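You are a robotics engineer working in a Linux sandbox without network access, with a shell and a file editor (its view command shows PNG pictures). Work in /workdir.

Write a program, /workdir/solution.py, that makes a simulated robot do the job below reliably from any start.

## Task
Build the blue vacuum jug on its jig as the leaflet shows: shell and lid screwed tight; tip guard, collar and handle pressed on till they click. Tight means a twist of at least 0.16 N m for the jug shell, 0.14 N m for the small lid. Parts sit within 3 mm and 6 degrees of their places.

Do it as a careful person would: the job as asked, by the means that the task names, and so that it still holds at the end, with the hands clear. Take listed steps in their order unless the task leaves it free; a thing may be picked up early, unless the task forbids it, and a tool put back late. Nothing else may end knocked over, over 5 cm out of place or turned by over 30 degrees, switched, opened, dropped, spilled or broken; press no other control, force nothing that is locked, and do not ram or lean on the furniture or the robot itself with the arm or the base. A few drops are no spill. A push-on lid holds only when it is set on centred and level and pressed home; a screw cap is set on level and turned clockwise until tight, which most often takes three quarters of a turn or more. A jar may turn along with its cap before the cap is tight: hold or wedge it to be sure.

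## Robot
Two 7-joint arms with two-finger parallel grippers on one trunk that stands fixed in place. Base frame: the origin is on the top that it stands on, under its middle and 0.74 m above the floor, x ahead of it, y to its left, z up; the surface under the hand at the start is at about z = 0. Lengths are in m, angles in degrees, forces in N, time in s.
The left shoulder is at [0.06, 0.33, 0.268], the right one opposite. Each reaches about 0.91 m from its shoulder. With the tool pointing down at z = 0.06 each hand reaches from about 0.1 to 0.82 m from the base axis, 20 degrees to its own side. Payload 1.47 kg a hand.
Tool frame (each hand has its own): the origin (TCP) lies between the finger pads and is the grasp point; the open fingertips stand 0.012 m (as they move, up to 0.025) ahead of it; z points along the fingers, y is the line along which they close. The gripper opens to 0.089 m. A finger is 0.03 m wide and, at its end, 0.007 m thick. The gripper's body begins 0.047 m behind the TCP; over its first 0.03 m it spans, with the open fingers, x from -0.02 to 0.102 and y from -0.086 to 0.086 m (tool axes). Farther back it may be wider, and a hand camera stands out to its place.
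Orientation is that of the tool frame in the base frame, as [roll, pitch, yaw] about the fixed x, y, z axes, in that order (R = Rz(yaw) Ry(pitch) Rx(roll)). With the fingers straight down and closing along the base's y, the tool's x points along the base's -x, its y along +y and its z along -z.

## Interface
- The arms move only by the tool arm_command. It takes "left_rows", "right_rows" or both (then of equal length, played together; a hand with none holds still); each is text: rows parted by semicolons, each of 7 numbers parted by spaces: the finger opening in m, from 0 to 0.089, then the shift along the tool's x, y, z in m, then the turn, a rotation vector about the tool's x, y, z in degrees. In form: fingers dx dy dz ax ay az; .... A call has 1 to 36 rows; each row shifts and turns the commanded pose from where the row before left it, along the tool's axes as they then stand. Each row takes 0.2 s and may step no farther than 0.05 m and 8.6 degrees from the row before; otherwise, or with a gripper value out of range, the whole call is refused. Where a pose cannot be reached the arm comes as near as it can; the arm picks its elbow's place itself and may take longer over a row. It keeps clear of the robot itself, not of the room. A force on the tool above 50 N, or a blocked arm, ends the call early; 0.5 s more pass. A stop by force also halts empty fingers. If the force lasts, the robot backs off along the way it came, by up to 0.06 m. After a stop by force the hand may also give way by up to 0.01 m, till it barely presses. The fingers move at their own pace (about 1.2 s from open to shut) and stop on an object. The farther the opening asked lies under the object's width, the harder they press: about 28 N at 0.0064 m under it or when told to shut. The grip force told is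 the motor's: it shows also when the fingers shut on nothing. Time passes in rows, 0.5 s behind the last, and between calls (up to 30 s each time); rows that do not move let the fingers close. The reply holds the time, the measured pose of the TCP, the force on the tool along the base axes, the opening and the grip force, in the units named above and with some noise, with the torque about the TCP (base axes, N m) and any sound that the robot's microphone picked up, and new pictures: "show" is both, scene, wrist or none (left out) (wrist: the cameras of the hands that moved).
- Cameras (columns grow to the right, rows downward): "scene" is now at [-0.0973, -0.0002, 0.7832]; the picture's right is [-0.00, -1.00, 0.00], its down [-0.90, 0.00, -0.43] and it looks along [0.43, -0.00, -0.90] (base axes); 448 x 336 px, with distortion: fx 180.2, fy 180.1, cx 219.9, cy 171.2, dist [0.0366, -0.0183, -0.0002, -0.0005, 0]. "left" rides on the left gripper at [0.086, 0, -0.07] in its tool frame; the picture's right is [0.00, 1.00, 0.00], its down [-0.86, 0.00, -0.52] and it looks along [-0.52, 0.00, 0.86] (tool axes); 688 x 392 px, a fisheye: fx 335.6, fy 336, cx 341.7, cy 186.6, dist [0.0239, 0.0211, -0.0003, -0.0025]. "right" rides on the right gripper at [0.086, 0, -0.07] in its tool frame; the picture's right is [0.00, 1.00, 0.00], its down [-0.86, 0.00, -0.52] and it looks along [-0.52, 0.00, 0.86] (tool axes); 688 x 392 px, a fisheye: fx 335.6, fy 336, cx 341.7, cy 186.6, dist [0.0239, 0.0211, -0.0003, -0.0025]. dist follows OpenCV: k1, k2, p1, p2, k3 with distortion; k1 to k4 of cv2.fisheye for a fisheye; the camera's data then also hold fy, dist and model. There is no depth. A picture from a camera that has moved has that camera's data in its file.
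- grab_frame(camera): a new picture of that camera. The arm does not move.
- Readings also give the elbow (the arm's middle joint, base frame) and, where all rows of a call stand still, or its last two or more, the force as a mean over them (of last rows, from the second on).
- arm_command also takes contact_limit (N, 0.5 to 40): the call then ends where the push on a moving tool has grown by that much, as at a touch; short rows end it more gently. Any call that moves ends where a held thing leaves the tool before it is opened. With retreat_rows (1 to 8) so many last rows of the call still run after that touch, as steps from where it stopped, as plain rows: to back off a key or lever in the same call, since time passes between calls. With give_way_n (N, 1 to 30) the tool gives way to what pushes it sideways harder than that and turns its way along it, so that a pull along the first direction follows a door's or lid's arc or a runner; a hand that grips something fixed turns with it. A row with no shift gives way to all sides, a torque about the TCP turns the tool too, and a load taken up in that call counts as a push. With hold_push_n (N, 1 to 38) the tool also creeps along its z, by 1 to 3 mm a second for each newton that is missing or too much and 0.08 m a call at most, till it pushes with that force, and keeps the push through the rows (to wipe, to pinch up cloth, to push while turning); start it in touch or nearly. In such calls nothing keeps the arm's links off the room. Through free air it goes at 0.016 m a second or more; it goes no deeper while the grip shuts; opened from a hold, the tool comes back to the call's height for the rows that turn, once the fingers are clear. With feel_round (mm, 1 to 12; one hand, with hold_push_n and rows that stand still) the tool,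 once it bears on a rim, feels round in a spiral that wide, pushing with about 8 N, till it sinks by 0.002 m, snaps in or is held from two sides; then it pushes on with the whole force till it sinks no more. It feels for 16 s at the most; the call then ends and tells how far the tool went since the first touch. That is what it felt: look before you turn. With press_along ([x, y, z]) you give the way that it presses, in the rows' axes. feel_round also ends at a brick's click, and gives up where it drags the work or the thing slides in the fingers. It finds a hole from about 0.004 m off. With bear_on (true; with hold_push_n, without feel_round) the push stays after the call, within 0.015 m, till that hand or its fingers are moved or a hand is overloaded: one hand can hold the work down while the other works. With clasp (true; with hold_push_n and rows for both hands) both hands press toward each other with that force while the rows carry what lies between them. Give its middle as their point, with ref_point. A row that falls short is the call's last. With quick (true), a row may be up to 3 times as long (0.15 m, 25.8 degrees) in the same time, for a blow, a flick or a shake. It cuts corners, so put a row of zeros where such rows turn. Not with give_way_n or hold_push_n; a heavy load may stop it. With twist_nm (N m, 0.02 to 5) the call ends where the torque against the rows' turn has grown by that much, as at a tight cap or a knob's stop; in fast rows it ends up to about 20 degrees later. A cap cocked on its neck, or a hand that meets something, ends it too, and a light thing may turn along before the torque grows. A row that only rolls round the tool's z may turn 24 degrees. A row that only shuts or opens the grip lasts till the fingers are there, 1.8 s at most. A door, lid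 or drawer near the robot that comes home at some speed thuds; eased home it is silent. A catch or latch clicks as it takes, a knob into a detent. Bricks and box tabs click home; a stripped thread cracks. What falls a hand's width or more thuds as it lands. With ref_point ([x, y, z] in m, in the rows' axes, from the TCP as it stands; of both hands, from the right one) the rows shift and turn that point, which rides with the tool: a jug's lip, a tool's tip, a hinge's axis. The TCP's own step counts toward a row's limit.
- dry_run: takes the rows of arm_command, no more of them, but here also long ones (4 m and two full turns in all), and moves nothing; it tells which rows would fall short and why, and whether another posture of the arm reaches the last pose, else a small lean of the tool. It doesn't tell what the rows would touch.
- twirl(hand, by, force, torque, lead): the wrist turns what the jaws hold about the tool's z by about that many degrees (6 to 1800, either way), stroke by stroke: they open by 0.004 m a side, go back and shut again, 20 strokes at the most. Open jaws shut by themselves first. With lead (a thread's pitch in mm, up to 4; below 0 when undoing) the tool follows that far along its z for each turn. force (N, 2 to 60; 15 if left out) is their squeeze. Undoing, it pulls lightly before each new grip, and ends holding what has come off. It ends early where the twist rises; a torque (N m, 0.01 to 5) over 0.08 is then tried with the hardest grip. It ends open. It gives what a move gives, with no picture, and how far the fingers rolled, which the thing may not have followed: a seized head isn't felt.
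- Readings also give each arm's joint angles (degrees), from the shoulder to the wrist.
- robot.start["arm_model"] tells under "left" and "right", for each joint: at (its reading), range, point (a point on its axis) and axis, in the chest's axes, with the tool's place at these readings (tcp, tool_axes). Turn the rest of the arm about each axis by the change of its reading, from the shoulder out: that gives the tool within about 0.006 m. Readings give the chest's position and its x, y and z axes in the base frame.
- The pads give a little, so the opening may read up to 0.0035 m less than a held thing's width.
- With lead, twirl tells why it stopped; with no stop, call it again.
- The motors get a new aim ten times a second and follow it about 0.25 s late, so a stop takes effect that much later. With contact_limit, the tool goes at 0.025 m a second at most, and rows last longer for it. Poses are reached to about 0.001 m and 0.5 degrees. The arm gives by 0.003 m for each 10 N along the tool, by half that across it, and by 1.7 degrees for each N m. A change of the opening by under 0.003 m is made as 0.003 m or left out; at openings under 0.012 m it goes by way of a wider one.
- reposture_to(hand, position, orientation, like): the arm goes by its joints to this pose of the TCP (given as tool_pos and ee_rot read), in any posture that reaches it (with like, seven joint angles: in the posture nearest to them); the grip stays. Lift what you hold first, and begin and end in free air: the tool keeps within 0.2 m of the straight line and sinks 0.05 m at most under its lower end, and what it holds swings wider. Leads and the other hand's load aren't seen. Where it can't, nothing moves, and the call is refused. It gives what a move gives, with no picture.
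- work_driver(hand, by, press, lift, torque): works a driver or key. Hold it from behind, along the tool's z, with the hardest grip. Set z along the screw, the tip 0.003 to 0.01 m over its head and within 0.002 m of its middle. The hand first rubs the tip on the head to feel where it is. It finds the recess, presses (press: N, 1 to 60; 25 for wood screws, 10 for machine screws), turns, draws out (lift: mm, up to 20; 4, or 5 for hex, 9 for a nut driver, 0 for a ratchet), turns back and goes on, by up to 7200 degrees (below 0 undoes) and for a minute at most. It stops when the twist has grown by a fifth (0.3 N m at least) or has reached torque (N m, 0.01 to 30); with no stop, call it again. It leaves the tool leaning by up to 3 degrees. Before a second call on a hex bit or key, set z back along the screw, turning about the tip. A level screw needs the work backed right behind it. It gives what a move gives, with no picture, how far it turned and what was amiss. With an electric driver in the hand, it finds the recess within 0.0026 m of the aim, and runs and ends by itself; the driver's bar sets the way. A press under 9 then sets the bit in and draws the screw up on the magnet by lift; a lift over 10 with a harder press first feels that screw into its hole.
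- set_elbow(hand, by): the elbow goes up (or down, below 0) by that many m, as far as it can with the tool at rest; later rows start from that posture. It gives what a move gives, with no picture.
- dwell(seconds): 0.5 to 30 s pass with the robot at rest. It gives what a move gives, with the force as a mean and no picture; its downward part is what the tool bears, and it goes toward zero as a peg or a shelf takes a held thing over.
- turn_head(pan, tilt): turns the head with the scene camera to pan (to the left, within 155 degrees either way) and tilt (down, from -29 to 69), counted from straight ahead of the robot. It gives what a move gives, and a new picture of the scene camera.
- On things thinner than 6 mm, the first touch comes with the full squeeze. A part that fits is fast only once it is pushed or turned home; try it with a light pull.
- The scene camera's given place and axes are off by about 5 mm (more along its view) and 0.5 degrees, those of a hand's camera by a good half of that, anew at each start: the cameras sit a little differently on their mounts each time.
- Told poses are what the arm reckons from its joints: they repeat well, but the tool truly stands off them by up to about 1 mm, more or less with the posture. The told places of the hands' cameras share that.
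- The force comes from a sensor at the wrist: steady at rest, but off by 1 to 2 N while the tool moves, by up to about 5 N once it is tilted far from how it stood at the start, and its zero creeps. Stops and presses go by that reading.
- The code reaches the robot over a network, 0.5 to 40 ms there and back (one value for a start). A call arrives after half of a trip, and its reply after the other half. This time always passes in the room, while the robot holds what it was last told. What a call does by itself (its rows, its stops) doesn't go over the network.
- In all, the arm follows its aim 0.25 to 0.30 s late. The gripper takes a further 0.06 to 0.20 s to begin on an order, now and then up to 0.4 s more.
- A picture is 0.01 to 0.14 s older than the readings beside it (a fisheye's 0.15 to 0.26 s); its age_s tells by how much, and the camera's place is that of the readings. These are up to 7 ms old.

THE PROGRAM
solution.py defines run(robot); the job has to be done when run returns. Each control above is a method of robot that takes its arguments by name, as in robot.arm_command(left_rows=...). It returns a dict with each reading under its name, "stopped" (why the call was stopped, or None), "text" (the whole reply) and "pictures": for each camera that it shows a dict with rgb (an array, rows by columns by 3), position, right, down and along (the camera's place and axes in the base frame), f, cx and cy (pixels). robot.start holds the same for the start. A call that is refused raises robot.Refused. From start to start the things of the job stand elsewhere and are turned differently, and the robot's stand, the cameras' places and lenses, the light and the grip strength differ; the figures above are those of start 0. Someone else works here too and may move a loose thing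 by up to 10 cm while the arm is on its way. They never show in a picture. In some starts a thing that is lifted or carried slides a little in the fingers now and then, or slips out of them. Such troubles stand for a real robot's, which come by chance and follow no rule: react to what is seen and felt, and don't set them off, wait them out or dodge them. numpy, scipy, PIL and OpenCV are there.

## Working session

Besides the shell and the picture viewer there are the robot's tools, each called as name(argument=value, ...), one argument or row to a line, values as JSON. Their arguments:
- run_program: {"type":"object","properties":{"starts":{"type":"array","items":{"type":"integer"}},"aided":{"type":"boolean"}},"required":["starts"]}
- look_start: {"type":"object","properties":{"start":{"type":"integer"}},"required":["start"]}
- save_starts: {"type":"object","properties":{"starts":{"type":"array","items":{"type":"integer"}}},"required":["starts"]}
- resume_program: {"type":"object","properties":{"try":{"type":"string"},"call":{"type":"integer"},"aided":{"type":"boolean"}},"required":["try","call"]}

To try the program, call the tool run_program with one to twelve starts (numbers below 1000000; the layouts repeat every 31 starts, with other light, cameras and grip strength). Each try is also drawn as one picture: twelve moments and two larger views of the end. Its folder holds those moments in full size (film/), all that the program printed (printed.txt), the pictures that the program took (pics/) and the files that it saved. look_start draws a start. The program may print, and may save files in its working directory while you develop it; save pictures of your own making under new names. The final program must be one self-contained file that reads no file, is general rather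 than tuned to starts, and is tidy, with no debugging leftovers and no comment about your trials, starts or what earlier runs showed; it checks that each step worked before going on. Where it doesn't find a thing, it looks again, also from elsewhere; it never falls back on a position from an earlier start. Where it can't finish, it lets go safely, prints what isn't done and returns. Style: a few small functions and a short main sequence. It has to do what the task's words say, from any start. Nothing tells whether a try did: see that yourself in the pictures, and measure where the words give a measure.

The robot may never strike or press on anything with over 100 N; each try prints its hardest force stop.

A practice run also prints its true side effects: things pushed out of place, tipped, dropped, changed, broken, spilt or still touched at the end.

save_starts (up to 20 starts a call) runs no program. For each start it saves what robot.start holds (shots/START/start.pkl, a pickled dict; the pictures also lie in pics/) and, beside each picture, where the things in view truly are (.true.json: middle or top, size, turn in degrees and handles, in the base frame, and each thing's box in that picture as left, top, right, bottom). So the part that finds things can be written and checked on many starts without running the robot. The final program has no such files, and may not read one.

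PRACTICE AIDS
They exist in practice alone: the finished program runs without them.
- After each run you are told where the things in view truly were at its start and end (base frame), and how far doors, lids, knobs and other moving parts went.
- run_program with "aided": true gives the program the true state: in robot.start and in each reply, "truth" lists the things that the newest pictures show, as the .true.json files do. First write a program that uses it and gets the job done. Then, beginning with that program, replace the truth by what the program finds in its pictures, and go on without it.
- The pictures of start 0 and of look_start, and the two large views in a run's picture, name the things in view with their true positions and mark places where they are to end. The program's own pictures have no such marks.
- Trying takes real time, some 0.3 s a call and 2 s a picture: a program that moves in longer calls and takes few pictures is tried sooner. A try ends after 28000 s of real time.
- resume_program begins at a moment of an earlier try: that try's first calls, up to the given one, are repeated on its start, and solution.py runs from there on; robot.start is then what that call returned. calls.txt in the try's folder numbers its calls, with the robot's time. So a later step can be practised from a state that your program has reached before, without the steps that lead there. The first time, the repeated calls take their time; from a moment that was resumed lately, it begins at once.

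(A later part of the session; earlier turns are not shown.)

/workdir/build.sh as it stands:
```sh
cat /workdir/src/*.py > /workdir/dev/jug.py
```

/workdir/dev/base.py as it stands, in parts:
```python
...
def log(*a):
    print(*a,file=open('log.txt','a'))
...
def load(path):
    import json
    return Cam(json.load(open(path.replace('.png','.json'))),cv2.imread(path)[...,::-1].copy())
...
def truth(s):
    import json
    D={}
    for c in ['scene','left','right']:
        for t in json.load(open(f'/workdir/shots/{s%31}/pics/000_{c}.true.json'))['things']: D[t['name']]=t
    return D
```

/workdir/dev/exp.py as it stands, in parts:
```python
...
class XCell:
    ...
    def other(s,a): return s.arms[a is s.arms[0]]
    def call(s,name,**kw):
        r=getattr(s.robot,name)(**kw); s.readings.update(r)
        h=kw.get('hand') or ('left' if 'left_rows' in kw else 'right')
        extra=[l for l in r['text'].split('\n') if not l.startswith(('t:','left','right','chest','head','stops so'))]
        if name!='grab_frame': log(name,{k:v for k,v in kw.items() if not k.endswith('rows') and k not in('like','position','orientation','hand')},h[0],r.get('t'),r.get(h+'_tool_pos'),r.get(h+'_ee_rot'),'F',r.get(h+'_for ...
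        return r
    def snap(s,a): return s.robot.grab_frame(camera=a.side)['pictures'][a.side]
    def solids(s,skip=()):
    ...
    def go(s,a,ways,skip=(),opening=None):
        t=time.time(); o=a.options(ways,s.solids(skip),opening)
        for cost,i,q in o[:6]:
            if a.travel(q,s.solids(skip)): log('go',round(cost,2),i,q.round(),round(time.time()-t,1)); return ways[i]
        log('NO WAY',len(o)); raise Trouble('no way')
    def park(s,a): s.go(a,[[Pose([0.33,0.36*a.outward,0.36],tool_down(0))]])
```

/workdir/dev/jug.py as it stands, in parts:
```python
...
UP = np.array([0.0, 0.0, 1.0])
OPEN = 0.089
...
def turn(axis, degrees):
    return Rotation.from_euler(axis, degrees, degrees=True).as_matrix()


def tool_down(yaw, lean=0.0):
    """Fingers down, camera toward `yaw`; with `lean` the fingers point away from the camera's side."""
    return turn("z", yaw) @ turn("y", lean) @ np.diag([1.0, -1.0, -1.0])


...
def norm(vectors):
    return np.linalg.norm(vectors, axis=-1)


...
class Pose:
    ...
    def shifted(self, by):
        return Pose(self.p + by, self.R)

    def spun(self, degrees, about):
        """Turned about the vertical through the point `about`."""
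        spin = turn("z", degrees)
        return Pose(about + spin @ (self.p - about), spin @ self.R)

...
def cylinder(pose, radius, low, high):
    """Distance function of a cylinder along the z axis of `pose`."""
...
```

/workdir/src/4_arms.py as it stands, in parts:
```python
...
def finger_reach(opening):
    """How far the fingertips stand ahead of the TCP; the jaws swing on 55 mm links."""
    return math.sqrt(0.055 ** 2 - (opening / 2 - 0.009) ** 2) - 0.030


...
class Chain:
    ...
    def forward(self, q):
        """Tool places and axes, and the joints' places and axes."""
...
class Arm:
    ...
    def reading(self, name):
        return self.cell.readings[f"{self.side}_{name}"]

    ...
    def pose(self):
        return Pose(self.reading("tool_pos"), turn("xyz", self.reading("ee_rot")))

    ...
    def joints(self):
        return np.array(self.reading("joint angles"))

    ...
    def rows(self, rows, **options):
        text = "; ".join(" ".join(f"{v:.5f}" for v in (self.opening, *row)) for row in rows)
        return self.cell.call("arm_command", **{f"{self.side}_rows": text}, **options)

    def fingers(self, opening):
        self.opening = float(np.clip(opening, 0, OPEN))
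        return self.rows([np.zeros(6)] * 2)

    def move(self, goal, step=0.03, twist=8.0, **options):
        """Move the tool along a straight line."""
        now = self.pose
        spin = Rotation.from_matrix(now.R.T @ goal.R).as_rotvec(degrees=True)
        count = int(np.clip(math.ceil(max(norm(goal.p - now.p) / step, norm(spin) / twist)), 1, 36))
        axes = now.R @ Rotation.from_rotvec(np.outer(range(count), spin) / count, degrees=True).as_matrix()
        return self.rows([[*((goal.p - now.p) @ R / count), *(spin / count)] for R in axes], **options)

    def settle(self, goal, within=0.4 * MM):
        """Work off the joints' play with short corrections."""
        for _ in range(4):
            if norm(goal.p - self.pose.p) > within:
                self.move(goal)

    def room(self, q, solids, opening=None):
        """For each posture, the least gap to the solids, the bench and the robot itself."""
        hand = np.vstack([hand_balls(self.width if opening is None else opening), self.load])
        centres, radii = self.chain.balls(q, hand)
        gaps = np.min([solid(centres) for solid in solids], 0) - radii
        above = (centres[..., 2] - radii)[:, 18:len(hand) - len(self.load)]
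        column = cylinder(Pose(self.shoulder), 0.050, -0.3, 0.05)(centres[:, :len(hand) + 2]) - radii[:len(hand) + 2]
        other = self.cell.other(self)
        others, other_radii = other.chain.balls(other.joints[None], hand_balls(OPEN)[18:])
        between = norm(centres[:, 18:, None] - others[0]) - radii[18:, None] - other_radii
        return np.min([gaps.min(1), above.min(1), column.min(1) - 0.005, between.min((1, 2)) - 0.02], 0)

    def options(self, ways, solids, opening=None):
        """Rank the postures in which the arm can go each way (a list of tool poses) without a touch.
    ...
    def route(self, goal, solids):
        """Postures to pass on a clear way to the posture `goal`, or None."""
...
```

View /workdir/m1.png

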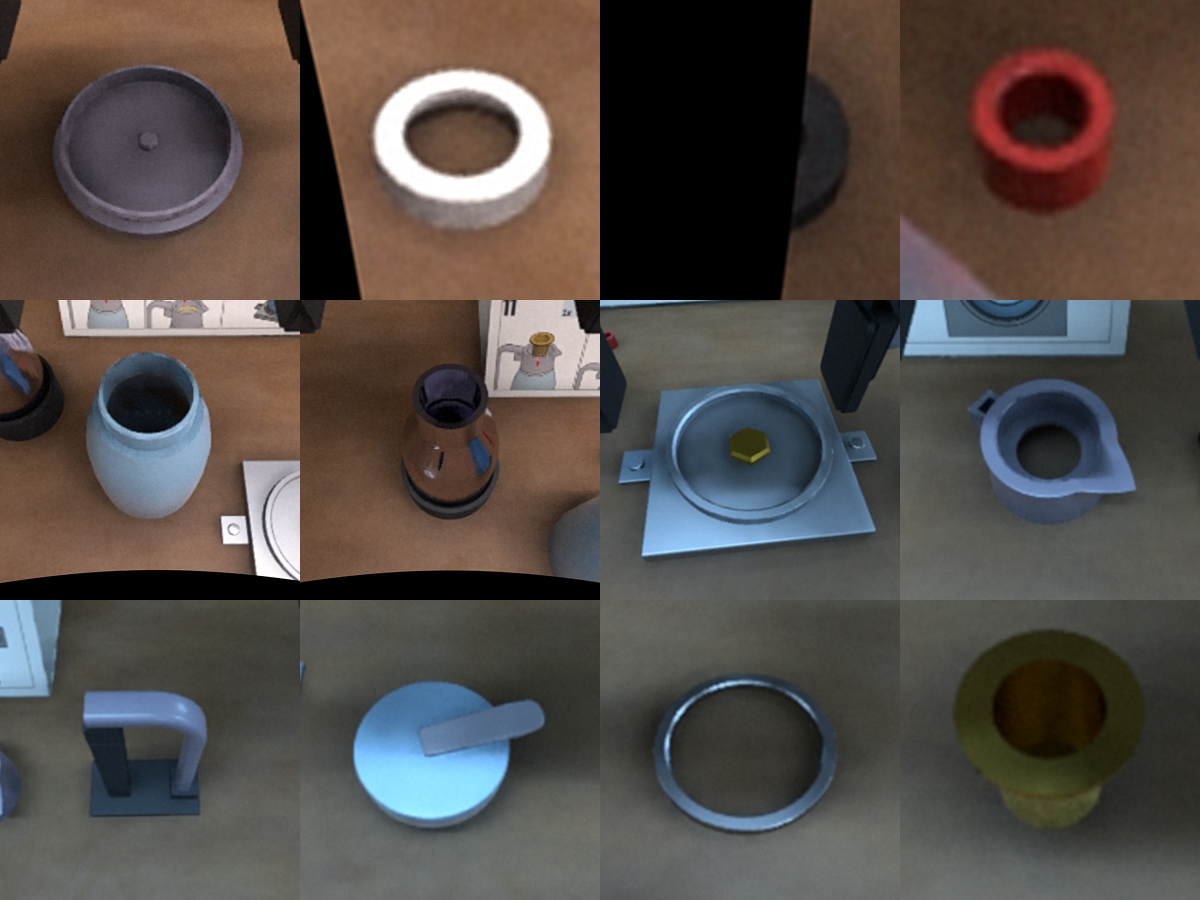

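```bash
cd /workdir; cat > /tmp/v.py <<'E'
import sys; sys.path.insert(0,'/workdir/dev')
from exp import *
for s in (4,26):
    print(s)
    for n,t in truth(s).items(): print('  ',n,t['centre'],t['yaw'],t['tilt'])
E
python3 /tmp/v.py; cat dev/reach.py; ls runs/011_start53; head -c 1500 runs/011_start53/calls.txt; tail -n 5 runs/011_start53/log.txt
```

```text
4
   small base cap [0.131, 0.078, 0.01] 16.0 0
   rubber cushion [0.587, 0.367, 0.006] -42.0 0
   glass liner [0.281, 0.297, 0.068] -161.0 0
   neck gasket [0.33, 0.384, 0.006] -86.0 0
   trim ring [0.346, -0.421, 0.002] -159.0 0
   short strainer [0.351, -0.102, 0.021] 91.0 0
   tip guard [0.162, 0.239, 0.006] 0.0 0
   jug shell [0.363, 0.152, 0.068] -79.0 0
   spout collar [0.384, 0.001, 0.018] 55.0 0
   jug handle [0.415, -0.251, 0.064] 90.0 0
   small lid [0.26, -0.114, 0.016] -123.0 0
   leaflet [0.551, 0.098, 0.133] -91.0 0
26
   small base cap [0.095, 0.125, 0.01] -117.0 0
   rubber cushion [0.176, 0.354, 0.006] -30.0 0
   glass liner [0.405, 0.28, 0.072] -90.0 0
   neck gasket [0.28, 0.372, 0.006] -160.0 0
   trim ring [0.125, -0.051, 0.002] -100.0 0
   short strainer [0.137, -0.207, 0.021] -161.0 0
   tip guard [0.421, 0.127, 0.006] 21.0 0
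   jug shell [0.332, 0.153, 0.068] -115.0 0
   spout collar [0.416, -0.13, 0.018] -127.0 0
   jug handle [0.415, -0.251, 0.064] 90.0 0
   small lid [0.235, -0.145, 0.016] 105.0 0
   leaflet [0.584, 0.035, 0.133] -90.0 0
from exp import *
G={'small base cap':(0.089,0.079,0.010),'rubber cushion':(0.05,0.036,0.003),'tip guard':(0.03,0.015,0.004),'neck gasket':(0.058,0.044,0.003),'glass liner':(0.055,0.038,0.122),
'jug shell':(0.07,0.05,0.124),'trim ring':(0.075,0.061,0.001),'spout collar':(0.075,0.058,0.018),'jug handle':(0.04,0.015,0.1),'short strainer':(0.056,0.042,0.03),'small lid':(0.075,0.059,0.017)}
class R: pass
for st in range(31):
    r=R(); r.start=pickle.load(open(f'/workdir/shots/{st}/start.pkl','rb')); c=XCell(r,st)
    for h in('left','right'): c.readings[h+'_joint angles']=[-6,-40,0,129,0,90,-6]
    for n,(op,w,z) in G.items():
        if n not in c.T: continue
        t=c.T[n]
        if not t['tilt']:
            p=np.array([*t['centre'][:2],z+finger_reach(w)]); yaws=range(0,360,20)
            if n in('spout collar','jug handle','small lid'): yaws=[t['yaw']+a+b for a in (0,180) for b in ((0,) if n=='jug handle' else (-40,-20,0,20,40))]
            res=[]
            for leans in ((0,),(-20,20)):
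                ways=[[Pose(p-0.05*tool_down(y,l)[:,2],tool_down(y,l)),Pose(p,tool_down(y,l))] for y in yaws for l in leans]
                o=[(*x,a.side[0]) for a in c.arms for x in a.options(ways,c.solids([n]),op)[:1]]
                o.sort(key=lambda x:x[0]); res.append((round(o[0][0],1),o[0][3],o[0][2].round().astype(int).tolist()) if o else None)
                if o and o[0][0]<4: break
            if not res[0] or res[0][0]>4: print(st,n,t['centre'][:2],res)
        c.gone.add(n)
calls.txt
film
film.png
log.txt
pics
printed.txt
solution.py
1 3.3 s reposture_to
2 7.0 s reposture_to
3 8.5 s arm_command
4 10.8 s reposture_to
5 10.9 s grab_frame
6 11.8 s arm_command
7 12.6 s arm_command
8 13.4 s arm_command
9 14.2 s arm_command
10 14.9 s arm_command
11 16.5 s arm_command
12 18.2 s arm_command
13 19.6 s arm_command
14 20.8 s arm_command
15 22.4 s arm_command
16 22.4 s grab_frame
17 25.9 s reposture_to
18 28.7 s reposture_to
19 30.1 s arm_command
20 30.1 s grab_frame
21 32.5 s arm_command
22 32.5 s grab_frame
23 35.3 s arm_command
24 35.3 s grab_frame
25 37.2 s arm_command
26 38.8 s arm_command
27 41.5 s reposture_to
28 45.0 s reposture_to
29 46.5 s arm_command
30 47.3 s arm_command
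31 48.9 s arm_command
32 50.1 s arm_command
33 52.3 s reposture_to
34 56.2 s reposture_to
35 56.2 s grab_frame
36 58.8 s reposture_to
37 58.8 s grab_frame
38 61.0 s reposture_to
39 62.2 s reposture_to
40 62.2 s grab_frame
41 65.6 s reposture_to
42 65.6 s grab_frame
43 69.9 s reposture_to
44 69.9 s grab_frame
45 76.0 s reposture_to
46 76.0 s grab_frame
47 80.3 s reposture_to
48 80.4 s grab_frame
49 82.0 s reposture_to
50 82.1 s grab_frame
go 0.76 0 [  47.  -12.    0.  157.    0.   34. -133.] 3.2
reposture_to {} r 80.3 [0.2802, -0.0903, 0.0398] [-180.0, 0.1, 0.2] F [0.1, 0.4, -0.2] M [-0.05, 0.01, 0.01] w 0.0888 0.1 
go 1.49 0 [ 47.  -4.   0. 158.   0.  25.  47.] 2.1
reposture_to {} r 82.0 [0.2797, -0.0902, 0.1398] [-179.9, -0.1, 44.9] F [0.2, 0.7, -0.1] M [-0.11, 0.02, 0.0] w 0.0888 0.2 
go 0.01 0 [ 47. -21.   0. 153.   0.  48.   2.] 0.9
```

```bash
cd /workdir; cat >> dev/exp.py <<'E'

class RB:
    def __init__(s,robot,st):
        s._r=robot; s.start={**pickle.load(open(f'/workdir/shots/{st%31}/start.pkl','rb')),**robot.start}
    def __getattr__(s,n): return getattr(s._r,n)
G={'small base cap':(0.089,0.0796,0.010),'rubber cushion':(0.055,0.036,0.003),'tip guard':(0.035,0.0148,0.004),'neck gasket':(0.06,0.035,0.003),'glass liner':(0.06,0.038,0.122),
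'spout collar':(0.08,0.058,0.018),'jug handle':(0.04,0.015,0.106),'small lid':(0.08,0.059,0.017),'trim ring':(0.08,0.061,0.001),'short strainer':(0.06,0.042,0.03),'jug shell':(0.075,0.05,0.124)}
def begin(robot,st,gone=()):
    c=XCell(RB(robot,st),st); c.gone=set(gone)
    for a in c.arms: a.opening=min(OPEN,a.width-(0.007 if a.reading('gripper_force')>5 else 0))
    return c
def pick(c,a,n,yaws=range(0,360,20),off=(0,0,0),close=None,at=None,z=None,op=None):
    o,w,zz=G[n]; t=c.T[n]; z=zz if z is None else z; op=op or o
    p=np.array([*t['centre'][:2],t['foot_top_z'][0]*(n=='glass liner')] if at is None else at)+[0,0,z+finger_reach(w)]+turn('z',t['yaw'])@off
    a.fingers(op)
    way=c.go(a,[[Pose(p+[0,0,0.06],tool_down(y)),Pose(p,tool_down(y))] for y in yaws],[n],op)
    a.move(way[1].shifted(0.004*UP)); a.settle(way[1]); a.fingers(close or w-0.007); held=a.pose
    a.move(held.shifted(0.07*UP)); c.gone.add(n)
    return held
def over(c,a,z,yaws=range(-60,61,20),xy=None):
    xy=c.jig[:2] if xy is None else xy
    return c.go(a,[[Pose([*xy,z],tool_down(y))] for y in yaws])[0]
def touch(a,dz,limit=4,step=0.004): return a.move(a.pose.shifted(-dz*UP),step=step,contact_limit=limit)
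def P(a,tag=''):
    print(tag,a.reading('tool_pos'),round(a.pose.yaw,1),'F',a.reading('force'),'M',a.reading('moment'),a.width,a.reading('gripper_force'),[l for l in a.cell.readings['text'].split('\n') if not l.startswith(('t:','left','right','chest','head','stops so'))] or '')
def keep(name,x): pickle.dump(x,open(f'/workdir/dev/{name}.pkl','wb'))
E
cat > solution.py <<'E'
import sys; sys.path.insert(0,'/workdir/dev')
from exp import *
def run(robot):
    c=begin(robot,4); a=c.left
    c.park(c.right); c.park(c.left)
    held=pick(c,a,'small base cap'); P(a,'held %s %s'%(held.p,held.yaw))
    w=over(c,a,0.13); a.move(w.shifted(-0.07*UP)); a.settle(Pose([*c.jig[:2],held.p[2]+0.024],w.R)); P(a)
    touch(a,0.02); P(a,'touch')
    for k in range(7):
        a.rows([[0,0,0,0,0,2.5]]*4,hold_push_n=5); P(a,k)
E
```

```text
(no output)
```

run_program(
  starts=[4],
)

```text
start 4: the program ran to its end; ended at 34 s after 23 calls; force stops 0; side effects: asm base is still touched; picture: runs/012_start4/film.png
truly, at the start (base frame, m): small base cap middle [0.131, 0.078, 0.01], turned 16.0 degrees; rubber cushion middle [0.587, 0.367, 0.006], turned -42.0 degrees; glass liner middle [0.281, 0.297, 0.068], turned -161.0 degrees; neck gasket middle [0.33, 0.384, 0.006], turned -86.0 degrees; trim ring middle [0.346, -0.421, 0.002], turned -159.0 degrees; short strainer middle [0.351, -0.102, 0.021], turned 91.0 degrees; tip guard middle [0.162, 0.239, 0.006], turned 0.0 degrees; jug shell middle [0.363, 0.152, 0.068], turned -79.0 degrees; spout collar middle [0.384, 0.001, 0.018], turned 55.0 degrees; jug handle middle [0.415, -0.251, 0.064], turned 90.0 degrees; small lid middle [0.26, -0.114, 0.016], turned -123.0 degrees; leaflet middle [0.551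, 0.098, 0.133], turned -91.0 degrees
truly, at the end (base frame, m): small base cap middle [0.28, 0.01, 0.022], turned 25.0 degrees; rubber cushion middle [0.587, 0.367, 0.006], turned -42.0 degrees; glass liner middle [0.281, 0.297, 0.068], turned -161.0 degrees; neck gasket middle [0.33, 0.384, 0.006], turned -86.0 degrees; trim ring middle [0.346, -0.421, 0.002], turned -159.0 degrees; short strainer middle [0.351, -0.102, 0.021], turned 91.0 degrees; tip guard middle [0.162, 0.239, 0.006], turned 0.0 degrees; jug shell middle [0.363, 0.152, 0.068], turned -79.0 degrees; spout collar middle [0.384, 0.001, 0.018], turned 55.0 degrees; jug handle middle [0.415, -0.251, 0.064], turned 90.0 degrees; small lid middle [0.26, -0.114, 0.016], turned -123.0 degrees; leaflet middle [0.551, 0.098, 0.133], turned -91.0 degrees
held [0.1316 0.0772 0.0278] -100.29999999999998 [0.1314, 0.0784, 0.0957] -100.3 F [-0.2, -0.4, -0.6] M [0.04, -0.02, 0.0] 0.0792 26.6 
 [0.2807, 0.0098, 0.0516] -60.1 F [0.0, 0.0, -0.3] M [-0.01, 0.0, 0.0] 0.0792 26.9 
touch [0.281, 0.0095, 0.0448] -60.1 F [0.1, -0.1, 0.5] M [-0.04, -0.02, 0.0] 0.0792 27.2 ["stopped in row 4 (left hand): the force on the tool changed by as much as was asked; the commanded pose now lies on the row's line, as far along as the tool got"]
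0 [0.2809, 0.0097, 0.0444] -70.0 F [-1.2, -0.9, 4.2] M [0.05, 0.07, 0.01] 0.0792 27.6 
1 [0.2809, 0.0096, 0.044] -79.8 F [-1.2, -0.9, 3.8] M [0.04, 0.01, -0.01] 0.0792 26.2 
2 [0.2805, 0.0099, 0.0399] -89.7 F [-0.9, 0.0, 3.3] M [-0.03, 0.08, -0.03] 0.0792 27.3 
3 [0.2801, 0.0081, 0.0401] -98.3 F [-2.5, -4.9, 2.5] M [-0.04, -0.2, 0.92] 0.078 24.7 
4 [0.2808, 0.0122, 0.0397] -107.6 F [-1.2, 3.3, 4.9] M [0.0, -0.01, 1.03] 0.0796 27.2 
5 [0.2799, 0.0099, 0.0399] -119.2 F [-1.8, 1.1, 6.1] M [0.11, 0.23, 0.44] 0.0784 25.1 
6 [0.2812, 0.0118, 0.0397] -128.0 F [0.2, 2.6, 2.0] M [-0.15, -0.27, 1.07] 0.0792 27.5
```

```bash
cd /workdir; cat > solution.py <<'E'
import sys; sys.path.insert(0,'/workdir/dev')
from exp import *
def run(robot):
    c=begin(robot,4,['small base cap']); a=c.left; out={}
    a.fingers(OPEN); a.move(a.pose.shifted(0.06*UP)); out['cap']=(c.snap(a),a.pose)
    held=pick(c,a,'tip guard'); P(a,'held %s %s'%(held.p,held.yaw))
    w=over(c,a,0.10); a.move(w.shifted(-0.04*UP)); a.settle(Pose([*c.jig[:2],held.p[2]+0.032],w.R)); P(a); out['over']=(c.snap(a),a.pose)
    touch(a,0.02); P(a,'touch')
    for f in (5,10,15,20,28,36):
        a.rows([[0]*6]*5,hold_push_n=f); P(a,f)
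    a.fingers(0.03); a.move(a.pose.shifted(0.04*UP)); out['tip']=(c.snap(a),a.pose)
    held=pick(c,a,'rubber cushion',close=0.033); P(a,'held %s %s'%(held.p,held.yaw))
    w=over(c,a,0.10); a.move(w.shifted(-0.04*UP)); a.settle(Pose([*c.jig[:2],held.p[2]+0.036],w.R)); P(a)
    touch(a,0.025); P(a,'touch')
    a.rows([[0]*6]*5,hold_push_n=5); P(a)
    a.fingers(0.048); a.move(a.pose.shifted(0.04*UP)); out['cushion']=(c.snap(a),a.pose)
    keep('asm1',out)
E
```

```text
(no output)
```

resume_program(
  try="012_start4",
  call=19,
)

```text
start 4: the program crashed; ended at 32 s after 4 calls; force stops 0; side effects: none; picture: runs/013_start4/film.png
truly, at the start (base frame, m): small base cap middle [0.131, 0.078, 0.01], turned 16.0 degrees; rubber cushion middle [0.587, 0.367, 0.006], turned -42.0 degrees; glass liner middle [0.281, 0.297, 0.068], turned -161.0 degrees; neck gasket middle [0.33, 0.384, 0.006], turned -86.0 degrees; trim ring middle [0.346, -0.421, 0.002], turned -159.0 degrees; short strainer middle [0.351, -0.102, 0.021], turned 91.0 degrees; tip guard middle [0.162, 0.239, 0.006], turned 0.0 degrees; jug shell middle [0.363, 0.152, 0.068], turned -79.0 degrees; spout collar middle [0.384, 0.001, 0.018], turned 55.0 degrees; jug handle middle [0.415, -0.251, 0.064], turned 90.0 degrees; small lid middle [0.26, -0.114, 0.016], turned -123.0 degrees; leaflet middle [0.551, 0.098, 0.133], turned -91.0 degrees
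truly, at the end (base frame, m): small base cap middle [0.28, 0.01, 0.022], turned 26.0 degrees; glass liner middle [0.281, 0.297, 0.068], turned -161.0 degrees; neck gasket middle [0.33, 0.384, 0.006], turned -86.0 degrees; trim ring middle [0.346, -0.421, 0.002], turned -159.0 degrees; short strainer middle [0.351, -0.102, 0.021], turned 91.0 degrees; tip guard middle [0.162, 0.239, 0.006], turned 0.0 degrees; jug shell middle [0.363, 0.152, 0.068], turned -79.0 degrees; spout collar middle [0.384, 0.001, 0.018], turned 55.0 degrees; jug handle middle [0.415, -0.251, 0.064], turned 90.0 degrees; small lid middle [0.26, -0.114, 0.016], turned -123.0 degrees; leaflet middle [0.551, 0.098, 0.133], turned -91.0 degrees
Traceback (most recent call last):
  File "solution.py", line 6, in run
    held=pick(c,a,'tip guard'); P(a,'held %s %s'%(held.p,held.yaw))
  File "/workdir/dev/exp.py", line 49, in pick
    way=c.go(a,[[Pose(p+[0,0,0.06],tool_down(y)),Pose(p,tool_down(y))] for y in yaws],[n],op)
  File "/workdir/dev/exp.py", line 32, in go
    log('NO WAY',len(o)); raise Trouble('no way')
                          ^^^^^^^^^^^^^^^^^^^^^^^
jug.Trouble: no way
```

```bash
cd /workdir; cat >> dev/exp.py <<'E'
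def pick2(c,n,yaws=range(0,360,20),off=(0,0,0),close=None,at=None,z=None,op=None):
    o,w,zz=G[n]; t=c.T[n]; z1=zz if z is None else z
    p=np.array([*t['centre'][:2],0] if at is None else at)+[0,0,z1+finger_reach(w)]+turn('z',t['yaw'])@off
    save=dict(c.readings); res=[]
    for a in c.arms:
        c.readings[c.other(a).side+'_joint angles']=[-6,-40,0,129,0,90,-6]
        r=a.options([[Pose(p+[0,0,0.06],tool_down(y)),Pose(p,tool_down(y))] for y in yaws],c.solids([n]),op or o)
        res.append(r[0][0] if r else 99); c.readings=dict(save)
    a=c.arms[int(np.argmin(res))]; b=c.other(a)
    if norm(b.pose.p-[0.33,0.36*b.outward,0.36])>0.02: c.park(b)
    return a,pick(c,a,n,yaws,off,close,at,z,op)
E
sed -i "s/held=pick(c,a,/a,held=pick2(c,/" solution.py
```

```text
(no output)
```

resume_program(
  try="012_start4",
  call=19,
)

```text
start 4: the program crashed; ended at 36 s after 12 calls; force stops 0; side effects: none; picture: runs/014_start4/film.png
truly, at the start (base frame, m): small base cap middle [0.131, 0.078, 0.01], turned 16.0 degrees; rubber cushion middle [0.587, 0.367, 0.006], turned -42.0 degrees; glass liner middle [0.281, 0.297, 0.068], turned -161.0 degrees; neck gasket middle [0.33, 0.384, 0.006], turned -86.0 degrees; trim ring middle [0.346, -0.421, 0.002], turned -159.0 degrees; short strainer middle [0.351, -0.102, 0.021], turned 91.0 degrees; tip guard middle [0.162, 0.239, 0.006], turned 0.0 degrees; jug shell middle [0.363, 0.152, 0.068], turned -79.0 degrees; spout collar middle [0.384, 0.001, 0.018], turned 55.0 degrees; jug handle middle [0.415, -0.251, 0.064], turned 90.0 degrees; small lid middle [0.26, -0.114, 0.016], turned -123.0 degrees; leaflet middle [0.551, 0.098, 0.133], turned -91.0 degrees
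truly, at the end (base frame, m): small base cap middle [0.28, 0.01, 0.022], turned 26.0 degrees; rubber cushion middle [0.587, 0.367, 0.006], turned -42.0 degrees; glass liner middle [0.281, 0.297, 0.068], turned -161.0 degrees; neck gasket middle [0.33, 0.384, 0.006], turned -86.0 degrees; trim ring middle [0.346, -0.421, 0.002], turned -159.0 degrees; short strainer middle [0.351, -0.102, 0.021], turned 91.0 degrees; tip guard middle [0.162, 0.239, 0.006], turned 0.0 degrees; jug shell middle [0.363, 0.152, 0.068], turned -79.0 degrees; spout collar middle [0.384, 0.001, 0.018], turned 55.0 degrees; jug handle middle [0.415, -0.251, 0.064], turned 90.0 degrees; small lid middle [0.26, -0.114, 0.016], turned -123.0 degrees; leaflet middle [0.551, 0.098, 0.133], turned -91.0 degrees
Traceback (most recent call last):
  File "solution.py", line 6, in run
    a,held=pick2(c,'tip guard'); P(a,'held %s %s'%(held.p,held.yaw))
           ~~~~~^^^^^^^^^^^^^^^
  File "/workdir/dev/exp.py", line 70, in pick2
    return a,pick(c,a,n,yaws,off,close,at,z,op)
             ~~~~^^^^^^^^^^^^^^^^^^^^^^^^^^^^^^
  File "/workdir/dev/exp.py", line 49, in pick
    way=c.go(a,[[Pose(p+[0,0,0.06],tool_down(y)),Pose(p,tool_down(y))] for y in yaws],[n],op)
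  File "/workdir/dev/exp.py", line 32, in go
    log('NO WAY',len(o)); raise Trouble('no way')
                          ^^^^^^^^^^^^^^^^^^^^^^^
jug.Trouble: no way
```

```bash
cd /workdir; cut -c1-220 runs/014_start4/log.txt; cat > /tmp/v.py <<'E'
import sys; sys.path.insert(0,'/workdir/dev')
from exp import *
class R: pass
r=R(); r.start=pickle.load(open(f'/workdir/shots/4/start.pkl','rb')); c=XCell(r,4); c.gone={'small base cap'}
for h in('left','right'): c.readings[h+'_joint angles']=[-6,-40,0,129,0,90,-6]
p=np.array([0.162,0.239,0.004+finger_reach(0.015)])
for a in c.arms:
  for l in (0,15,-15,30,-30):
    o=a.options([[Pose(p-0.06*tool_down(y,l)[:,2],tool_down(y,l)),Pose(p,tool_down(y,l))] for y in range(0,360,20)],c.solids(['tip guard']),0.03)
    print(a.side,l,len(o),[(round(x[0],1),x[1]*20,x[2].round().astype(int).tolist()) for x in o[:2]])
E
python3 /tmp/v.py
```

```text
arm_command {} l 29.5 [0.2804, 0.0101, 0.0399] [-180.0, -0.1, -89.7] F [0.2, 0.1, 0.0] M [-0.02, 0.02, 0.0] w 0.0888 0.1 
arm_command {} l 30.4 [0.2804, 0.0106, 0.0982] [-180.0, -0.2, -89.7] F [-0.1, 0.1, -0.4] M [-0.01, 0.0, -0.01] w 0.0888 0.0 
reposture_to {} l 31.6 [0.2803, 0.0092, 0.149] [-180.0, -0.2, -89.7] F [-0.1, 0.0, 0.1] M [0.0, -0.02, 0.0] w 0.0888 0.1 
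reposture_to {} l 33.6 [0.3299, 0.36, 0.3606] [179.9, -0.1, -0.2] F [-0.1, 0.1, 0.1] M [-0.02, -0.01, -0.01] w 0.0888 0.0 
go 0.03 0 [ -6. -40.   0. 129.   0.  90.  -6.] 1.9
arm_command {} r 35.4 [0.3296, -0.3604, 0.3592] [180.0, -0.2, 0.0] F [0.0, 0.4, 0.1] M [-0.05, 0.0, 0.01] w 0.0344 0.0 
NO WAY 31
left 0 0 []
left 15 3 [(np.float64(9.3), np.int64(320), [-10, -69, 60, 171, 48, 85, -40]), (np.float64(9.7), np.int64(340), [-17, -72, 60, 172, 51, 89, -29])]
left -15 1 [(np.float64(14.0), np.int64(160), [-17, -72, 60, 172, 51, 89, 151])]
left 30 27 [(np.float64(1.7), np.int64(300), [51, -19, 0, 162, -5, 66, -6]), (np.float64(1.7), np.int64(320), [41, -18, 0, 162, 0, 66, 1])]
left -30 20 [(np.float64(4.1), np.int64(120), [-5, -34, 60, 162, 22, 70, 149]), (np.float64(4.1), np.int64(100), [33, -25, 30, 165, 1, 65, 157])]
right 0 31 [(np.float64(0.6), np.int64(100), [54, 33, 30, 100, -20, 52, -7]), (np.float64(0.6), np.int64(80), [54, 33, 30, 100, -20, 52, 13])]
right 15 26 [(np.float64(1.1), np.int64(100), [48, 61, 60, 71, -50, 90, 6]), (np.float64(1.2), np.int64(80), [46, 62, 60, 70, -46, 89, 23])]
right -15 32 [(np.float64(0.6), np.int64(100), [49, 24, 30, 120, -12, 26, -15]), (np.float64(0.7), np.int64(80), [50, 24, 30, 120, -25, 26, 17])]
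right 30 18 [(np.float64(1.4), np.int64(240), [50, 21, 30, 126, -75, 19, -95]), (np.float64(1.5), np.int64(300), [46, 23, 30, 125, 38, 18, 97])]
right -30 18 [(np.float64(1.1), np.int64(80), [43, 23, 30, 129, -70, 5, 57]), (np.float64(1.2), np.int64(120), [12, 41, 60, 126, -32, 17, -31])]
```

```bash
cd /workdir; cat > /tmp/v.py <<'E'
import sys; sys.path.insert(0,'/workdir/dev')
from exp import *
class R: pass
r=R(); r.start=pickle.load(open(f'/workdir/shots/4/start.pkl','rb')); c=XCell(r,4); c.gone={'small base cap'}
for h in('left','right'): c.readings[h+'_joint angles']=[-6,-40,0,129,0,90,-6]
p=np.array([0.162,0.239,0.004+finger_reach(0.015)])
a=c.right; l=0; c.readings['right_grip_width']=0.035
S=c.solids(['tip guard'])
o=a.options([[Pose(p-0.06*tool_down(y,l)[:,2],tool_down(y,l)),Pose(p,tool_down(y,l))] for y in range(0,360,20)],S,0.03)
for x in o[:6]:
    print(x[2].round(),a.room(x[2][None],S),a.route(x[2],S))
E
python3 /tmp/v.py; tail -n 8 runs/014_start4/calls.txt
```

```text
[ 54.  33.  30. 100. -20.  52.  -7.] [0.0397] [[ 54.6997  28.7229  30.      97.4906 -16.4238  58.1941  -9.6217]
 [ 54.3132  33.2978  30.      99.8967 -20.3108  52.2586  -7.1665]]
[ 54.  33.  30. 100. -20.  52.  13.] [0.0437] [[ 54.7001  28.7251  30.      97.4875 -16.4248  58.1953  10.3785]
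 [ 54.3137  33.2998  30.      99.8936 -20.3115  52.2599  12.8335]]
[ 54.  33.  30. 100. -20.  52. -27.] [0.0371] [[ 54.6988  28.7208  30.      97.4937 -16.4229  58.1929 -29.6223]
 [ 54.3124  33.2958  30.      99.8998 -20.31    52.2573 -27.167 ]]
[ 54.  33.  30. 100. -20.  52. -47.] [0.0413] [[ 54.6977  28.7189  30.      97.4964 -16.4221  58.1918 -49.6232]
 [ 54.3113  33.2941  30.      99.9024 -20.3094  52.2561 -47.1677]]
[ 33.  48.  60.  98. -46.  63. -12.] [0.0371] [[ 34.2689  35.8976  60.      91.2505 -32.295   71.8876 -20.0989]
 [ 32.9793  47.9569  60.      97.6387 -46.3147  62.7976 -12.2159]]
[ 33.  48.  60.  98. -46.  63.   8.] [0.0397] [[ 34.2708  35.9002  60.      91.2472 -32.297   71.8893  -0.0981]
 [ 32.981   47.9589  60.      97.6356 -46.3158  62.7992   7.7842]]
18 26.6 s arm_command
19 28.0 s arm_command
20 29.5 s arm_command
21 30.4 s arm_command
22 30.4 s grab_frame
23 31.6 s reposture_to
24 33.6 s reposture_to
25 35.4 s arm_command
```

```bash
cd /workdir; python3 - <<'E'
s=open('dev/exp.py').read()
s=s.replace("        r=getattr(s.robot,name)(**kw); s.readings.update(r)\n","        try: r=getattr(s.robot,name)(**kw)\n        except s.robot.Refused as e: log('REFUSED',name,kw.get('position'),kw.get('like'),e); raise\n        s.readings.update(r)\n")
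open('dev/exp.py','w').write(s)
E
cp solution.py /tmp/s1.py
cat > solution.py <<'E'
import sys; sys.path.insert(0,'/workdir/dev')
from exp import *
def run(robot):
    c=begin(robot,4,['small base cap']); a=c.left; out={}
    try: a,held=pick2(c,'tip guard')
    except Trouble: print(open('log.txt').read()[-900:])
E
```

```text
(no output)
```

resume_program(
  try="014_start4",
  call=25,
)

```text
start 4: the program ran to its end; ended at 37 s after 7 calls; force stops 0; side effects: none; picture: runs/015_start4/film.png
truly, at the start (base frame, m): small base cap middle [0.131, 0.078, 0.01], turned 16.0 degrees; rubber cushion middle [0.587, 0.367, 0.006], turned -42.0 degrees; glass liner middle [0.281, 0.297, 0.068], turned -161.0 degrees; neck gasket middle [0.33, 0.384, 0.006], turned -86.0 degrees; trim ring middle [0.346, -0.421, 0.002], turned -159.0 degrees; short strainer middle [0.351, -0.102, 0.021], turned 91.0 degrees; tip guard middle [0.162, 0.239, 0.006], turned 0.0 degrees; jug shell middle [0.363, 0.152, 0.068], turned -79.0 degrees; spout collar middle [0.384, 0.001, 0.018], turned 55.0 degrees; jug handle middle [0.415, -0.251, 0.064], turned 90.0 degrees; small lid middle [0.26, -0.114, 0.016], turned -123.0 degrees; leaflet middle [0.551, 0.098, 0.133], turned -91.0 degrees
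truly, at the end (base frame, m): small base cap middle [0.28, 0.01, 0.022], turned 26.0 degrees; rubber cushion middle [0.587, 0.367, 0.006], turned -42.0 degrees; glass liner middle [0.281, 0.297, 0.068], turned -161.0 degrees; neck gasket middle [0.33, 0.384, 0.006], turned -86.0 degrees; trim ring middle [0.346, -0.421, 0.002], turned -159.0 degrees; short strainer middle [0.351, -0.102, 0.021], turned 91.0 degrees; tip guard middle [0.162, 0.239, 0.006], turned 0.0 degrees; jug shell middle [0.363, 0.152, 0.068], turned -79.0 degrees; spout collar middle [0.384, 0.001, 0.018], turned 55.0 degrees; jug handle middle [0.415, -0.251, 0.064], turned 90.0 degrees; small lid middle [0.26, -0.114, 0.016], turned -123.0 degrees; leaflet middle [0.551, 0.098, 0.133], turned -91.0 degrees
223468257] [54.6987917197348, 28.72099101659011, 30.0, 97.49392171464974, -16.4230801140979, 58.19250584162413, -29.62218188974998] it found no way there; nothing moved
REFUSED reposture_to [0.16199999999999992, 0.239, 0.13897672234682615] [54.69768304746191, 28.719120223681216, 30.0, 97.4966184882279, -16.42227282415817, 58.19144691367528, -49.62306821366366] it found no way there; nothing moved
REFUSED reposture_to [0.16199999999999987, 0.23900000000000002, 0.198976722346826] [34.26883522490547, 35.89777711065004, 60.0, 91.25081237564142, -32.29525129016406, 71.88725204967436, -20.09874224342505] it found no way there; nothing moved
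REFUSED reposture_to [0.16199999999999998, 0.23899999999999982, 0.19897672234682623] [34.27070995567652, 35.90041999341516, 60.0, 91.24751636642918, -32.29720948129088, 71.88893908873114, -0.09793243643230198] it found no way there; nothing moved
NO WAY 31
```

```bash
cd /workdir; cat >> /tmp/v.py <<'E'
q0=a.joints; q1=a.route(o[0][2],S)[0]
t=np.linspace(0,1,11); Q=q0+np.outer(t,q1-q0); p,_,pl,_=a.chain.forward(Q)
d=(p[-1]-p[0])/norm(p[-1]-p[0]); print(p); print(norm(np.cross(p-p[0],d))); print(a.room(Q,S))
print(pl[-1]); print(c.left.chain.forward(c.left.joints[None])[2])
E
python3 /tmp/v.py | tail -n 30
```

```text
 [ 32.9793  47.9569  60.      97.6387 -46.3147  62.7976 -12.2159]]
[ 33.  48.  60.  98. -46.  63.   8.] [0.0397] [[ 34.2708  35.9002  60.      91.2472 -32.297   71.8893  -0.0981]
 [ 32.981   47.9589  60.      97.6356 -46.3158  62.7992   7.7842]]
[[ 0.3314 -0.3586  0.3642]
 [ 0.3672 -0.3206  0.3571]
 [ 0.3971 -0.2715  0.3459]
 [ 0.418  -0.2124  0.3304]
 [ 0.427  -0.1454  0.3108]
 [ 0.4217 -0.0734  0.2875]
 [ 0.4006  0.0004  0.261 ]
 [ 0.3631  0.0721  0.232 ]
 [ 0.3098  0.138   0.2014]
 [ 0.2419  0.1946  0.1701]
 [ 0.162   0.239   0.139 ]]
[0.     0.0449 0.0871 0.1235 0.1505 0.1652 0.1651 0.1487 0.1152 0.0652 0.    ]
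[0.1328 0.1402 0.1443 0.1448 0.1372 0.1356 0.1259 0.0718 0.0426 0.0513 0.0534]
[[ 0.0597 -0.33    0.268 ]
 [ 0.0597 -0.33    0.268 ]
 [ 0.1411 -0.2151  0.525 ]
 [ 0.1427 -0.1674  0.5031]
 [ 0.1624  0.1631  0.3858]
 [ 0.1624  0.1631  0.3858]
 [ 0.162   0.239   0.2888]]
[[[ 0.0597  0.33    0.268 ]
  [ 0.0597  0.33    0.268 ]
  [-0.1276  0.3103  0.4925]
  [-0.0876  0.3145  0.5262]
  [ 0.2516  0.3502  0.6097]
  [ 0.2516  0.3502  0.6097]
  [ 0.3289  0.3583  0.5141]]]
```

```bash
cd /workdir; cat > solution.py <<'E'
import sys; sys.path.insert(0,'/workdir/dev')
from exp import *
def run(robot):
    c=begin(robot,4,['small base cap']); a=c.right; out={}
    q0=a.joints; q1=np.array([54.7,28.72,30,97.49,-16.42,58.19,-9.62])
    for t in (0.5,0.7,0.8,0.9,1):
        q=q0+t*(q1-q0); p,R=a.chain.forward(q[None])[:2]
        try: c.call("reposture_to", hand=a.side, position=p[0].tolist(), like=q.tolist(),orientation=Rotation.from_matrix(R[0]).as_euler("xyz", degrees=True).tolist()); print(t,a.joints)
        except robot.Refused as e: print(t,e)
    a.move(Pose([0.162,0.239,0.14],tool_down(100))); P(a); print(a.joints)
    a.move(Pose([0.162,0.239,0.04],tool_down(100))); P(a); print(a.joints)
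E
```

```text
(no output)
```

resume_program(
  try="014_start4",
  call=25,
)

```text
start 4: the program ran to its end; ended at 43 s after 7 calls; force stops 0; side effects: none; picture: runs/016_start4/film.png
truly, at the start (base frame, m): small base cap middle [0.131, 0.078, 0.01], turned 16.0 degrees; rubber cushion middle [0.587, 0.367, 0.006], turned -42.0 degrees; glass liner middle [0.281, 0.297, 0.068], turned -161.0 degrees; neck gasket middle [0.33, 0.384, 0.006], turned -86.0 degrees; trim ring middle [0.346, -0.421, 0.002], turned -159.0 degrees; short strainer middle [0.351, -0.102, 0.021], turned 91.0 degrees; tip guard middle [0.162, 0.239, 0.006], turned 0.0 degrees; jug shell middle [0.363, 0.152, 0.068], turned -79.0 degrees; spout collar middle [0.384, 0.001, 0.018], turned 55.0 degrees; jug handle middle [0.415, -0.251, 0.064], turned 90.0 degrees; small lid middle [0.26, -0.114, 0.016], turned -123.0 degrees; leaflet middle [0.551, 0.098, 0.133], turned -91.0 degrees
truly, at the end (base frame, m): small base cap middle [0.28, 0.01, 0.022], turned 26.0 degrees; rubber cushion middle [0.587, 0.367, 0.006], turned -42.0 degrees; glass liner middle [0.281, 0.297, 0.068], turned -161.0 degrees; neck gasket middle [0.33, 0.384, 0.006], turned -86.0 degrees; trim ring middle [0.346, -0.421, 0.002], turned -159.0 degrees; short strainer middle [0.351, -0.102, 0.021], turned 91.0 degrees; tip guard middle [0.162, 0.239, 0.006], turned 0.0 degrees; jug shell middle [0.363, 0.152, 0.068], turned -79.0 degrees; spout collar middle [0.384, 0.001, 0.018], turned 55.0 degrees; jug handle middle [0.415, -0.251, 0.064], turned 90.0 degrees; small lid middle [0.26, -0.114, 0.016], turned -123.0 degrees; leaflet middle [0.551, 0.098, 0.133], turned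 -91.0 degrees
0.5 [ 24.1  -5.8  14.9 113.7  -8.2  74.2  -8.1]
0.7 [ 33.3   8.3  24.4 107.1 -12.   68.   -8.3]
0.8 [ 42.4  14.9  24.1 104.1 -13.1  64.5  -9.1]
0.9 [ 48.1  22.   27.7 100.6 -15.1  61.7  -9. ]
1 it found no way there; nothing moved
 [0.1709, 0.2344, 0.1432] 99.0 F [-0.1, 0.3, 0.1] M [-0.04, -0.01, 0.0] 0.0344 0.1 
[ 53.5  27.9  30.5  98.  -16.8  58.6  -9.2]
 [0.1698, 0.2356, 0.1273] 99.1 F [-0.5, 0.0, -0.9] M [0.01, -0.05, 0.0] 0.0344 0.1 
[ 53.8  29.3  30.   98.8 -17.5  56.5  -8.6]
```

```bash
cd /workdir; python3 - <<'E'
s=open('src/4_arms.py').read()
s=s.replace("""        between = norm(centres[:, 18:, None] - others[0]) - radii[18:, None] - other_radii
        return np.min([gaps.min(1), above.min(1), column.min(1) - 0.005, between.min((1, 2)) - 0.02], 0)
""","""        between = (norm(centres[:, 18:, None] - others[0]) - radii[18:, None] - other_radii).min((1, 2))
        beside = (cylinder(Pose(other.shoulder), 0.085, -0.3, 0.05)(centres) - radii).min(1)
        return np.min([gaps.min(1), above.min(1), column.min(1) - 0.005, between - 0.02, beside - 0.01], 0)
""")
open('src/4_arms.py','w').write(s)
E
sh build.sh
cat >> dev/exp.py <<'E'
def gpose(p,w,y,l):
    R=tool_down(y,l); low=-np.sign(np.round(R[2,0],6))*R[:,0]
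    return Pose(p-finger_reach(w)*R[:,2]-0.009*low-0.006*low[2]*UP,R)
def restage(c,n,xy,close=None):
    o,w,z=G[n]; t=c.T[n]; p=np.array([*t['centre'][:2],z]); a=c.left if p[1]>0 else c.right
    c.park(c.other(a)); a.fingers(o)
    gs=[gpose(p,w,y,l) for y in range(0,360,20) for l in (20,30,-20,-30)]
    way=c.go(a,[[g.shifted(-0.06*g.R[:,2]),g] for g in gs],[n],o); a.move(way[1].shifted(-0.004*way[1].R[:,2])); a.settle(way[1]); a.fingers(close or w-0.007); P(a,'lean')
    held=a.pose; a.move(way[0]); c.gone.add(n); d=np.array([*xy,z])-p
    gs=[held.shifted(d).spun(y,p+d) for y in range(0,360,20)]
    way=c.go(a,[[g.shifted(0.05*UP),g] for g in gs]); a.move(way[1].shifted(0.004*UP)); a.settle(way[1]); a.fingers(o); a.move(way[1].shifted(-0.06*way[1].R[:,2]))
    c.gone.discard(n); t['centre'][:2]=xy
E
sed "s/    a,held=pick2(c,'tip guard')/    restage(c,'tip guard',[0.15,0.08]); a,held=pick2(c,'tip guard')/" /tmp/s1.py > solution.py
```

```text
(no output)
```

resume_program(
  try="012_start4",
  call=19,
)

```text
start 4: the program crashed; ended at 95 s after 56 calls; force stops 0; side effects: asm cushion is still touched; picture: runs/017_start4/film.png
truly, at the start (base frame, m): small base cap middle [0.131, 0.078, 0.01], turned 16.0 degrees; rubber cushion middle [0.587, 0.367, 0.006], turned -42.0 degrees; glass liner middle [0.281, 0.297, 0.068], turned -161.0 degrees; neck gasket middle [0.33, 0.384, 0.006], turned -86.0 degrees; trim ring middle [0.346, -0.421, 0.002], turned -159.0 degrees; short strainer middle [0.351, -0.102, 0.021], turned 91.0 degrees; tip guard middle [0.162, 0.239, 0.006], turned 0.0 degrees; jug shell middle [0.363, 0.152, 0.068], turned -79.0 degrees; spout collar middle [0.384, 0.001, 0.018], turned 55.0 degrees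; jug handle middle [0.415, -0.251, 0.064], turned 90.0 degrees; small lid middle [0.26, -0.114, 0.016], turned -123.0 degrees; leaflet middle [0.551, 0.098, 0.133], turned -91.0 degrees
truly, at the end (base frame, m): small base cap middle [0.28, 0.01, 0.022], turned 27.0 degrees; rubber cushion middle [0.588, 0.367, 0.076], turned -42.0 degrees; glass liner middle [0.281, 0.297, 0.068], turned -161.0 degrees; neck gasket middle [0.33, 0.384, 0.006], turned -86.0 degrees; trim ring middle [0.346, -0.421, 0.002], turned -159.0 degrees; short strainer middle [0.351, -0.102, 0.021], turned 91.0 degrees; tip guard middle [0.28, 0.01, 0.028], turned -44.0 degrees; jug shell middle [0.363, 0.152, 0.068], turned -79.0 degrees; spout collar middle [0.384, 0.001, 0.018], turned 55.0 degrees; jug handle middle [0.415, -0.251, 0.064], turned 90.0 degrees; small lid middle [0.26, -0.114, 0.016], turned -123.0 degrees; leaflet middle [0.551, 0.098, 0.133], turned -91.0 degrees
lean [0.1647, 0.2358, 0.033] -60.2 F [0.1, 0.3, 0.4] M [-0.06, 0.0, 0.04] 0.0149 19.2 
held [0.1501 0.0798 0.0283] 80.19999999999999 [0.1494, 0.0797, 0.0986] 80.2 F [-0.2, 0.1, -0.1] M [-0.02, -0.03, 0.0] 0.0149 28.4 
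 [0.2799, 0.0094, 0.0598] 60.0 F [-0.2, 0.2, 0.2] M [-0.04, -0.01, 0.0] 0.0149 28.0 
touch [0.2803, 0.0099, 0.0515] 60.0 F [-0.1, -0.1, 1.4] M [-0.01, 0.0, 0.0] 0.0149 28.0 ["stopped in row 4 (right hand): the force on the tool changed by as much as was asked; the commanded pose now lies on the row's line, as far along as the tool got"]
5 [0.2804, 0.01, 0.0514] 60.0 F [-1.4, -1.7, 5.9] M [-0.06, 0.03, 0.01] 0.0149 28.2 
10 [0.2804, 0.01, 0.0513] 60.0 F [-2.1, -2.9, 8.6] M [-0.1, 0.03, 0.01] 0.0149 28.0 
15 [0.2803, 0.0097, 0.0504] 60.0 F [-4.2, -6.0, 16.0] M [-0.18, 0.09, 0.03] 0.0149 27.6 ['heard: snap']
20 [0.2804, 0.0102, 0.0489] 60.1 F [-5.6, -5.9, 20.0] M [-0.16, 0.09, 0.01] 0.0144 27.8 
28 [0.2806, 0.0107, 0.0476] 60.3 F [-5.5, -8.3, 26.9] M [-0.29, 0.14, -0.01] 0.0144 27.8 
36 [0.2806, 0.0108, 0.0475] 60.3 F [-7.5, -11.5, 34.5] M [-0.35, 0.2, 0.0] 0.0144 27.7 
held [0.5862 0.367  0.0274] 39.9 [0.5864, 0.3667, 0.0973] 39.9 F [-0.3, -0.2, -0.5] M [0.02, -0.04, 0.0] 0.0348 3.8 
Traceback (most recent call last):
  File "solution.py", line 13, in run
    w=over(c,a,0.10); a.move(w.shifted(-0.04*UP)); a.settle(Pose([*c.jig[:2],held.p[2]+0.036],w.R)); P(a)
  File "/workdir/dev/exp.py", line 57, in over
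    return c.go(a,[[Pose([*xy,z],tool_down(y))] for y in yaws])[0]
           ~~~~^^^^^^^^^^^^^^^^^^^^^^^^^^^^^^^^^^^^^^^^^^^^^^^^
  File "/workdir/dev/exp.py", line 34, in go
    log('NO WAY',len(o)); raise Trouble('no way')
                          ^^^^^^^^^^^^^^^^^^^^^^^
jug.Trouble: no way
```

```bash
cd /workdir; tail -n 12 runs/017_start4/log.txt | cut -c1-260; tail -n 1 runs/017_start4/calls.txt
```

```text
arm_command {} l 84.2 [0.3299, 0.3596, 0.3604] [-179.8, -0.1, 0.2] F [-0.1, 0.0, -0.2] M [0.0, -0.01, 0.0] w 0.0552 0.0 
reposture_to {} l 85.9 [0.2505, 0.3511, 0.5401] [-179.8, -0.3, 0.2] F [0.0, 0.1, 0.0] M [-0.01, 0.01, 0.0] w 0.0552 0.1 
reposture_to {} l 88.1 [0.587, 0.3658, 0.0867] [179.9, 0.0, 39.8] F [-0.2, -0.2, 0.1] M [0.03, -0.02, 0.0] w 0.0552 0.0 
go 14.6 2 [-32.  24.  30. 113. -17.  47.  47.] 2.5
arm_command {} l 89.2 [0.5871, 0.3677, 0.0318] [-179.9, 0.1, 40.3] F [-0.1, -0.1, 0.0] M [0.01, -0.02, 0.0] w 0.0552 0.0 
arm_command {} l 89.9 [0.5873, 0.3665, 0.0277] [-179.9, 0.1, 39.8] F [0.1, -0.2, 0.1] M [0.02, 0.02, 0.0] w 0.0552 0.1 
arm_command {} l 90.9 [0.5873, 0.368, 0.0266] [179.9, -0.2, 40.2] F [0.0, 0.2, 0.0] M [-0.03, -0.01, 0.0] w 0.0552 0.0 
arm_command {} l 91.6 [0.5872, 0.3667, 0.0275] [179.9, -0.1, 40.1] F [-0.3, -0.3, 0.1] M [0.03, -0.03, 0.0] w 0.0552 0.0 
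arm_command {} l 92.3 [0.5867, 0.3667, 0.0274] [-179.9, 0.2, 39.8] F [0.1, -0.4, -0.1] M [0.04, 0.01, 0.0] w 0.0552 0.0 
arm_command {} l 93.6 [0.5862, 0.367, 0.0274] [-179.9, 0.1, 39.9] F [-0.1, -0.2, 0.7] M [0.03, 0.01, 0.0] w 0.0348 4.2 
arm_command {} l 94.8 [0.5864, 0.3667, 0.0973] [-179.9, 0.1, 39.9] F [-0.3, -0.2, -0.5] M [0.02, -0.04, 0.0] w 0.0348 3.8 
NO WAY 35
75 94.8 s arm_command
```

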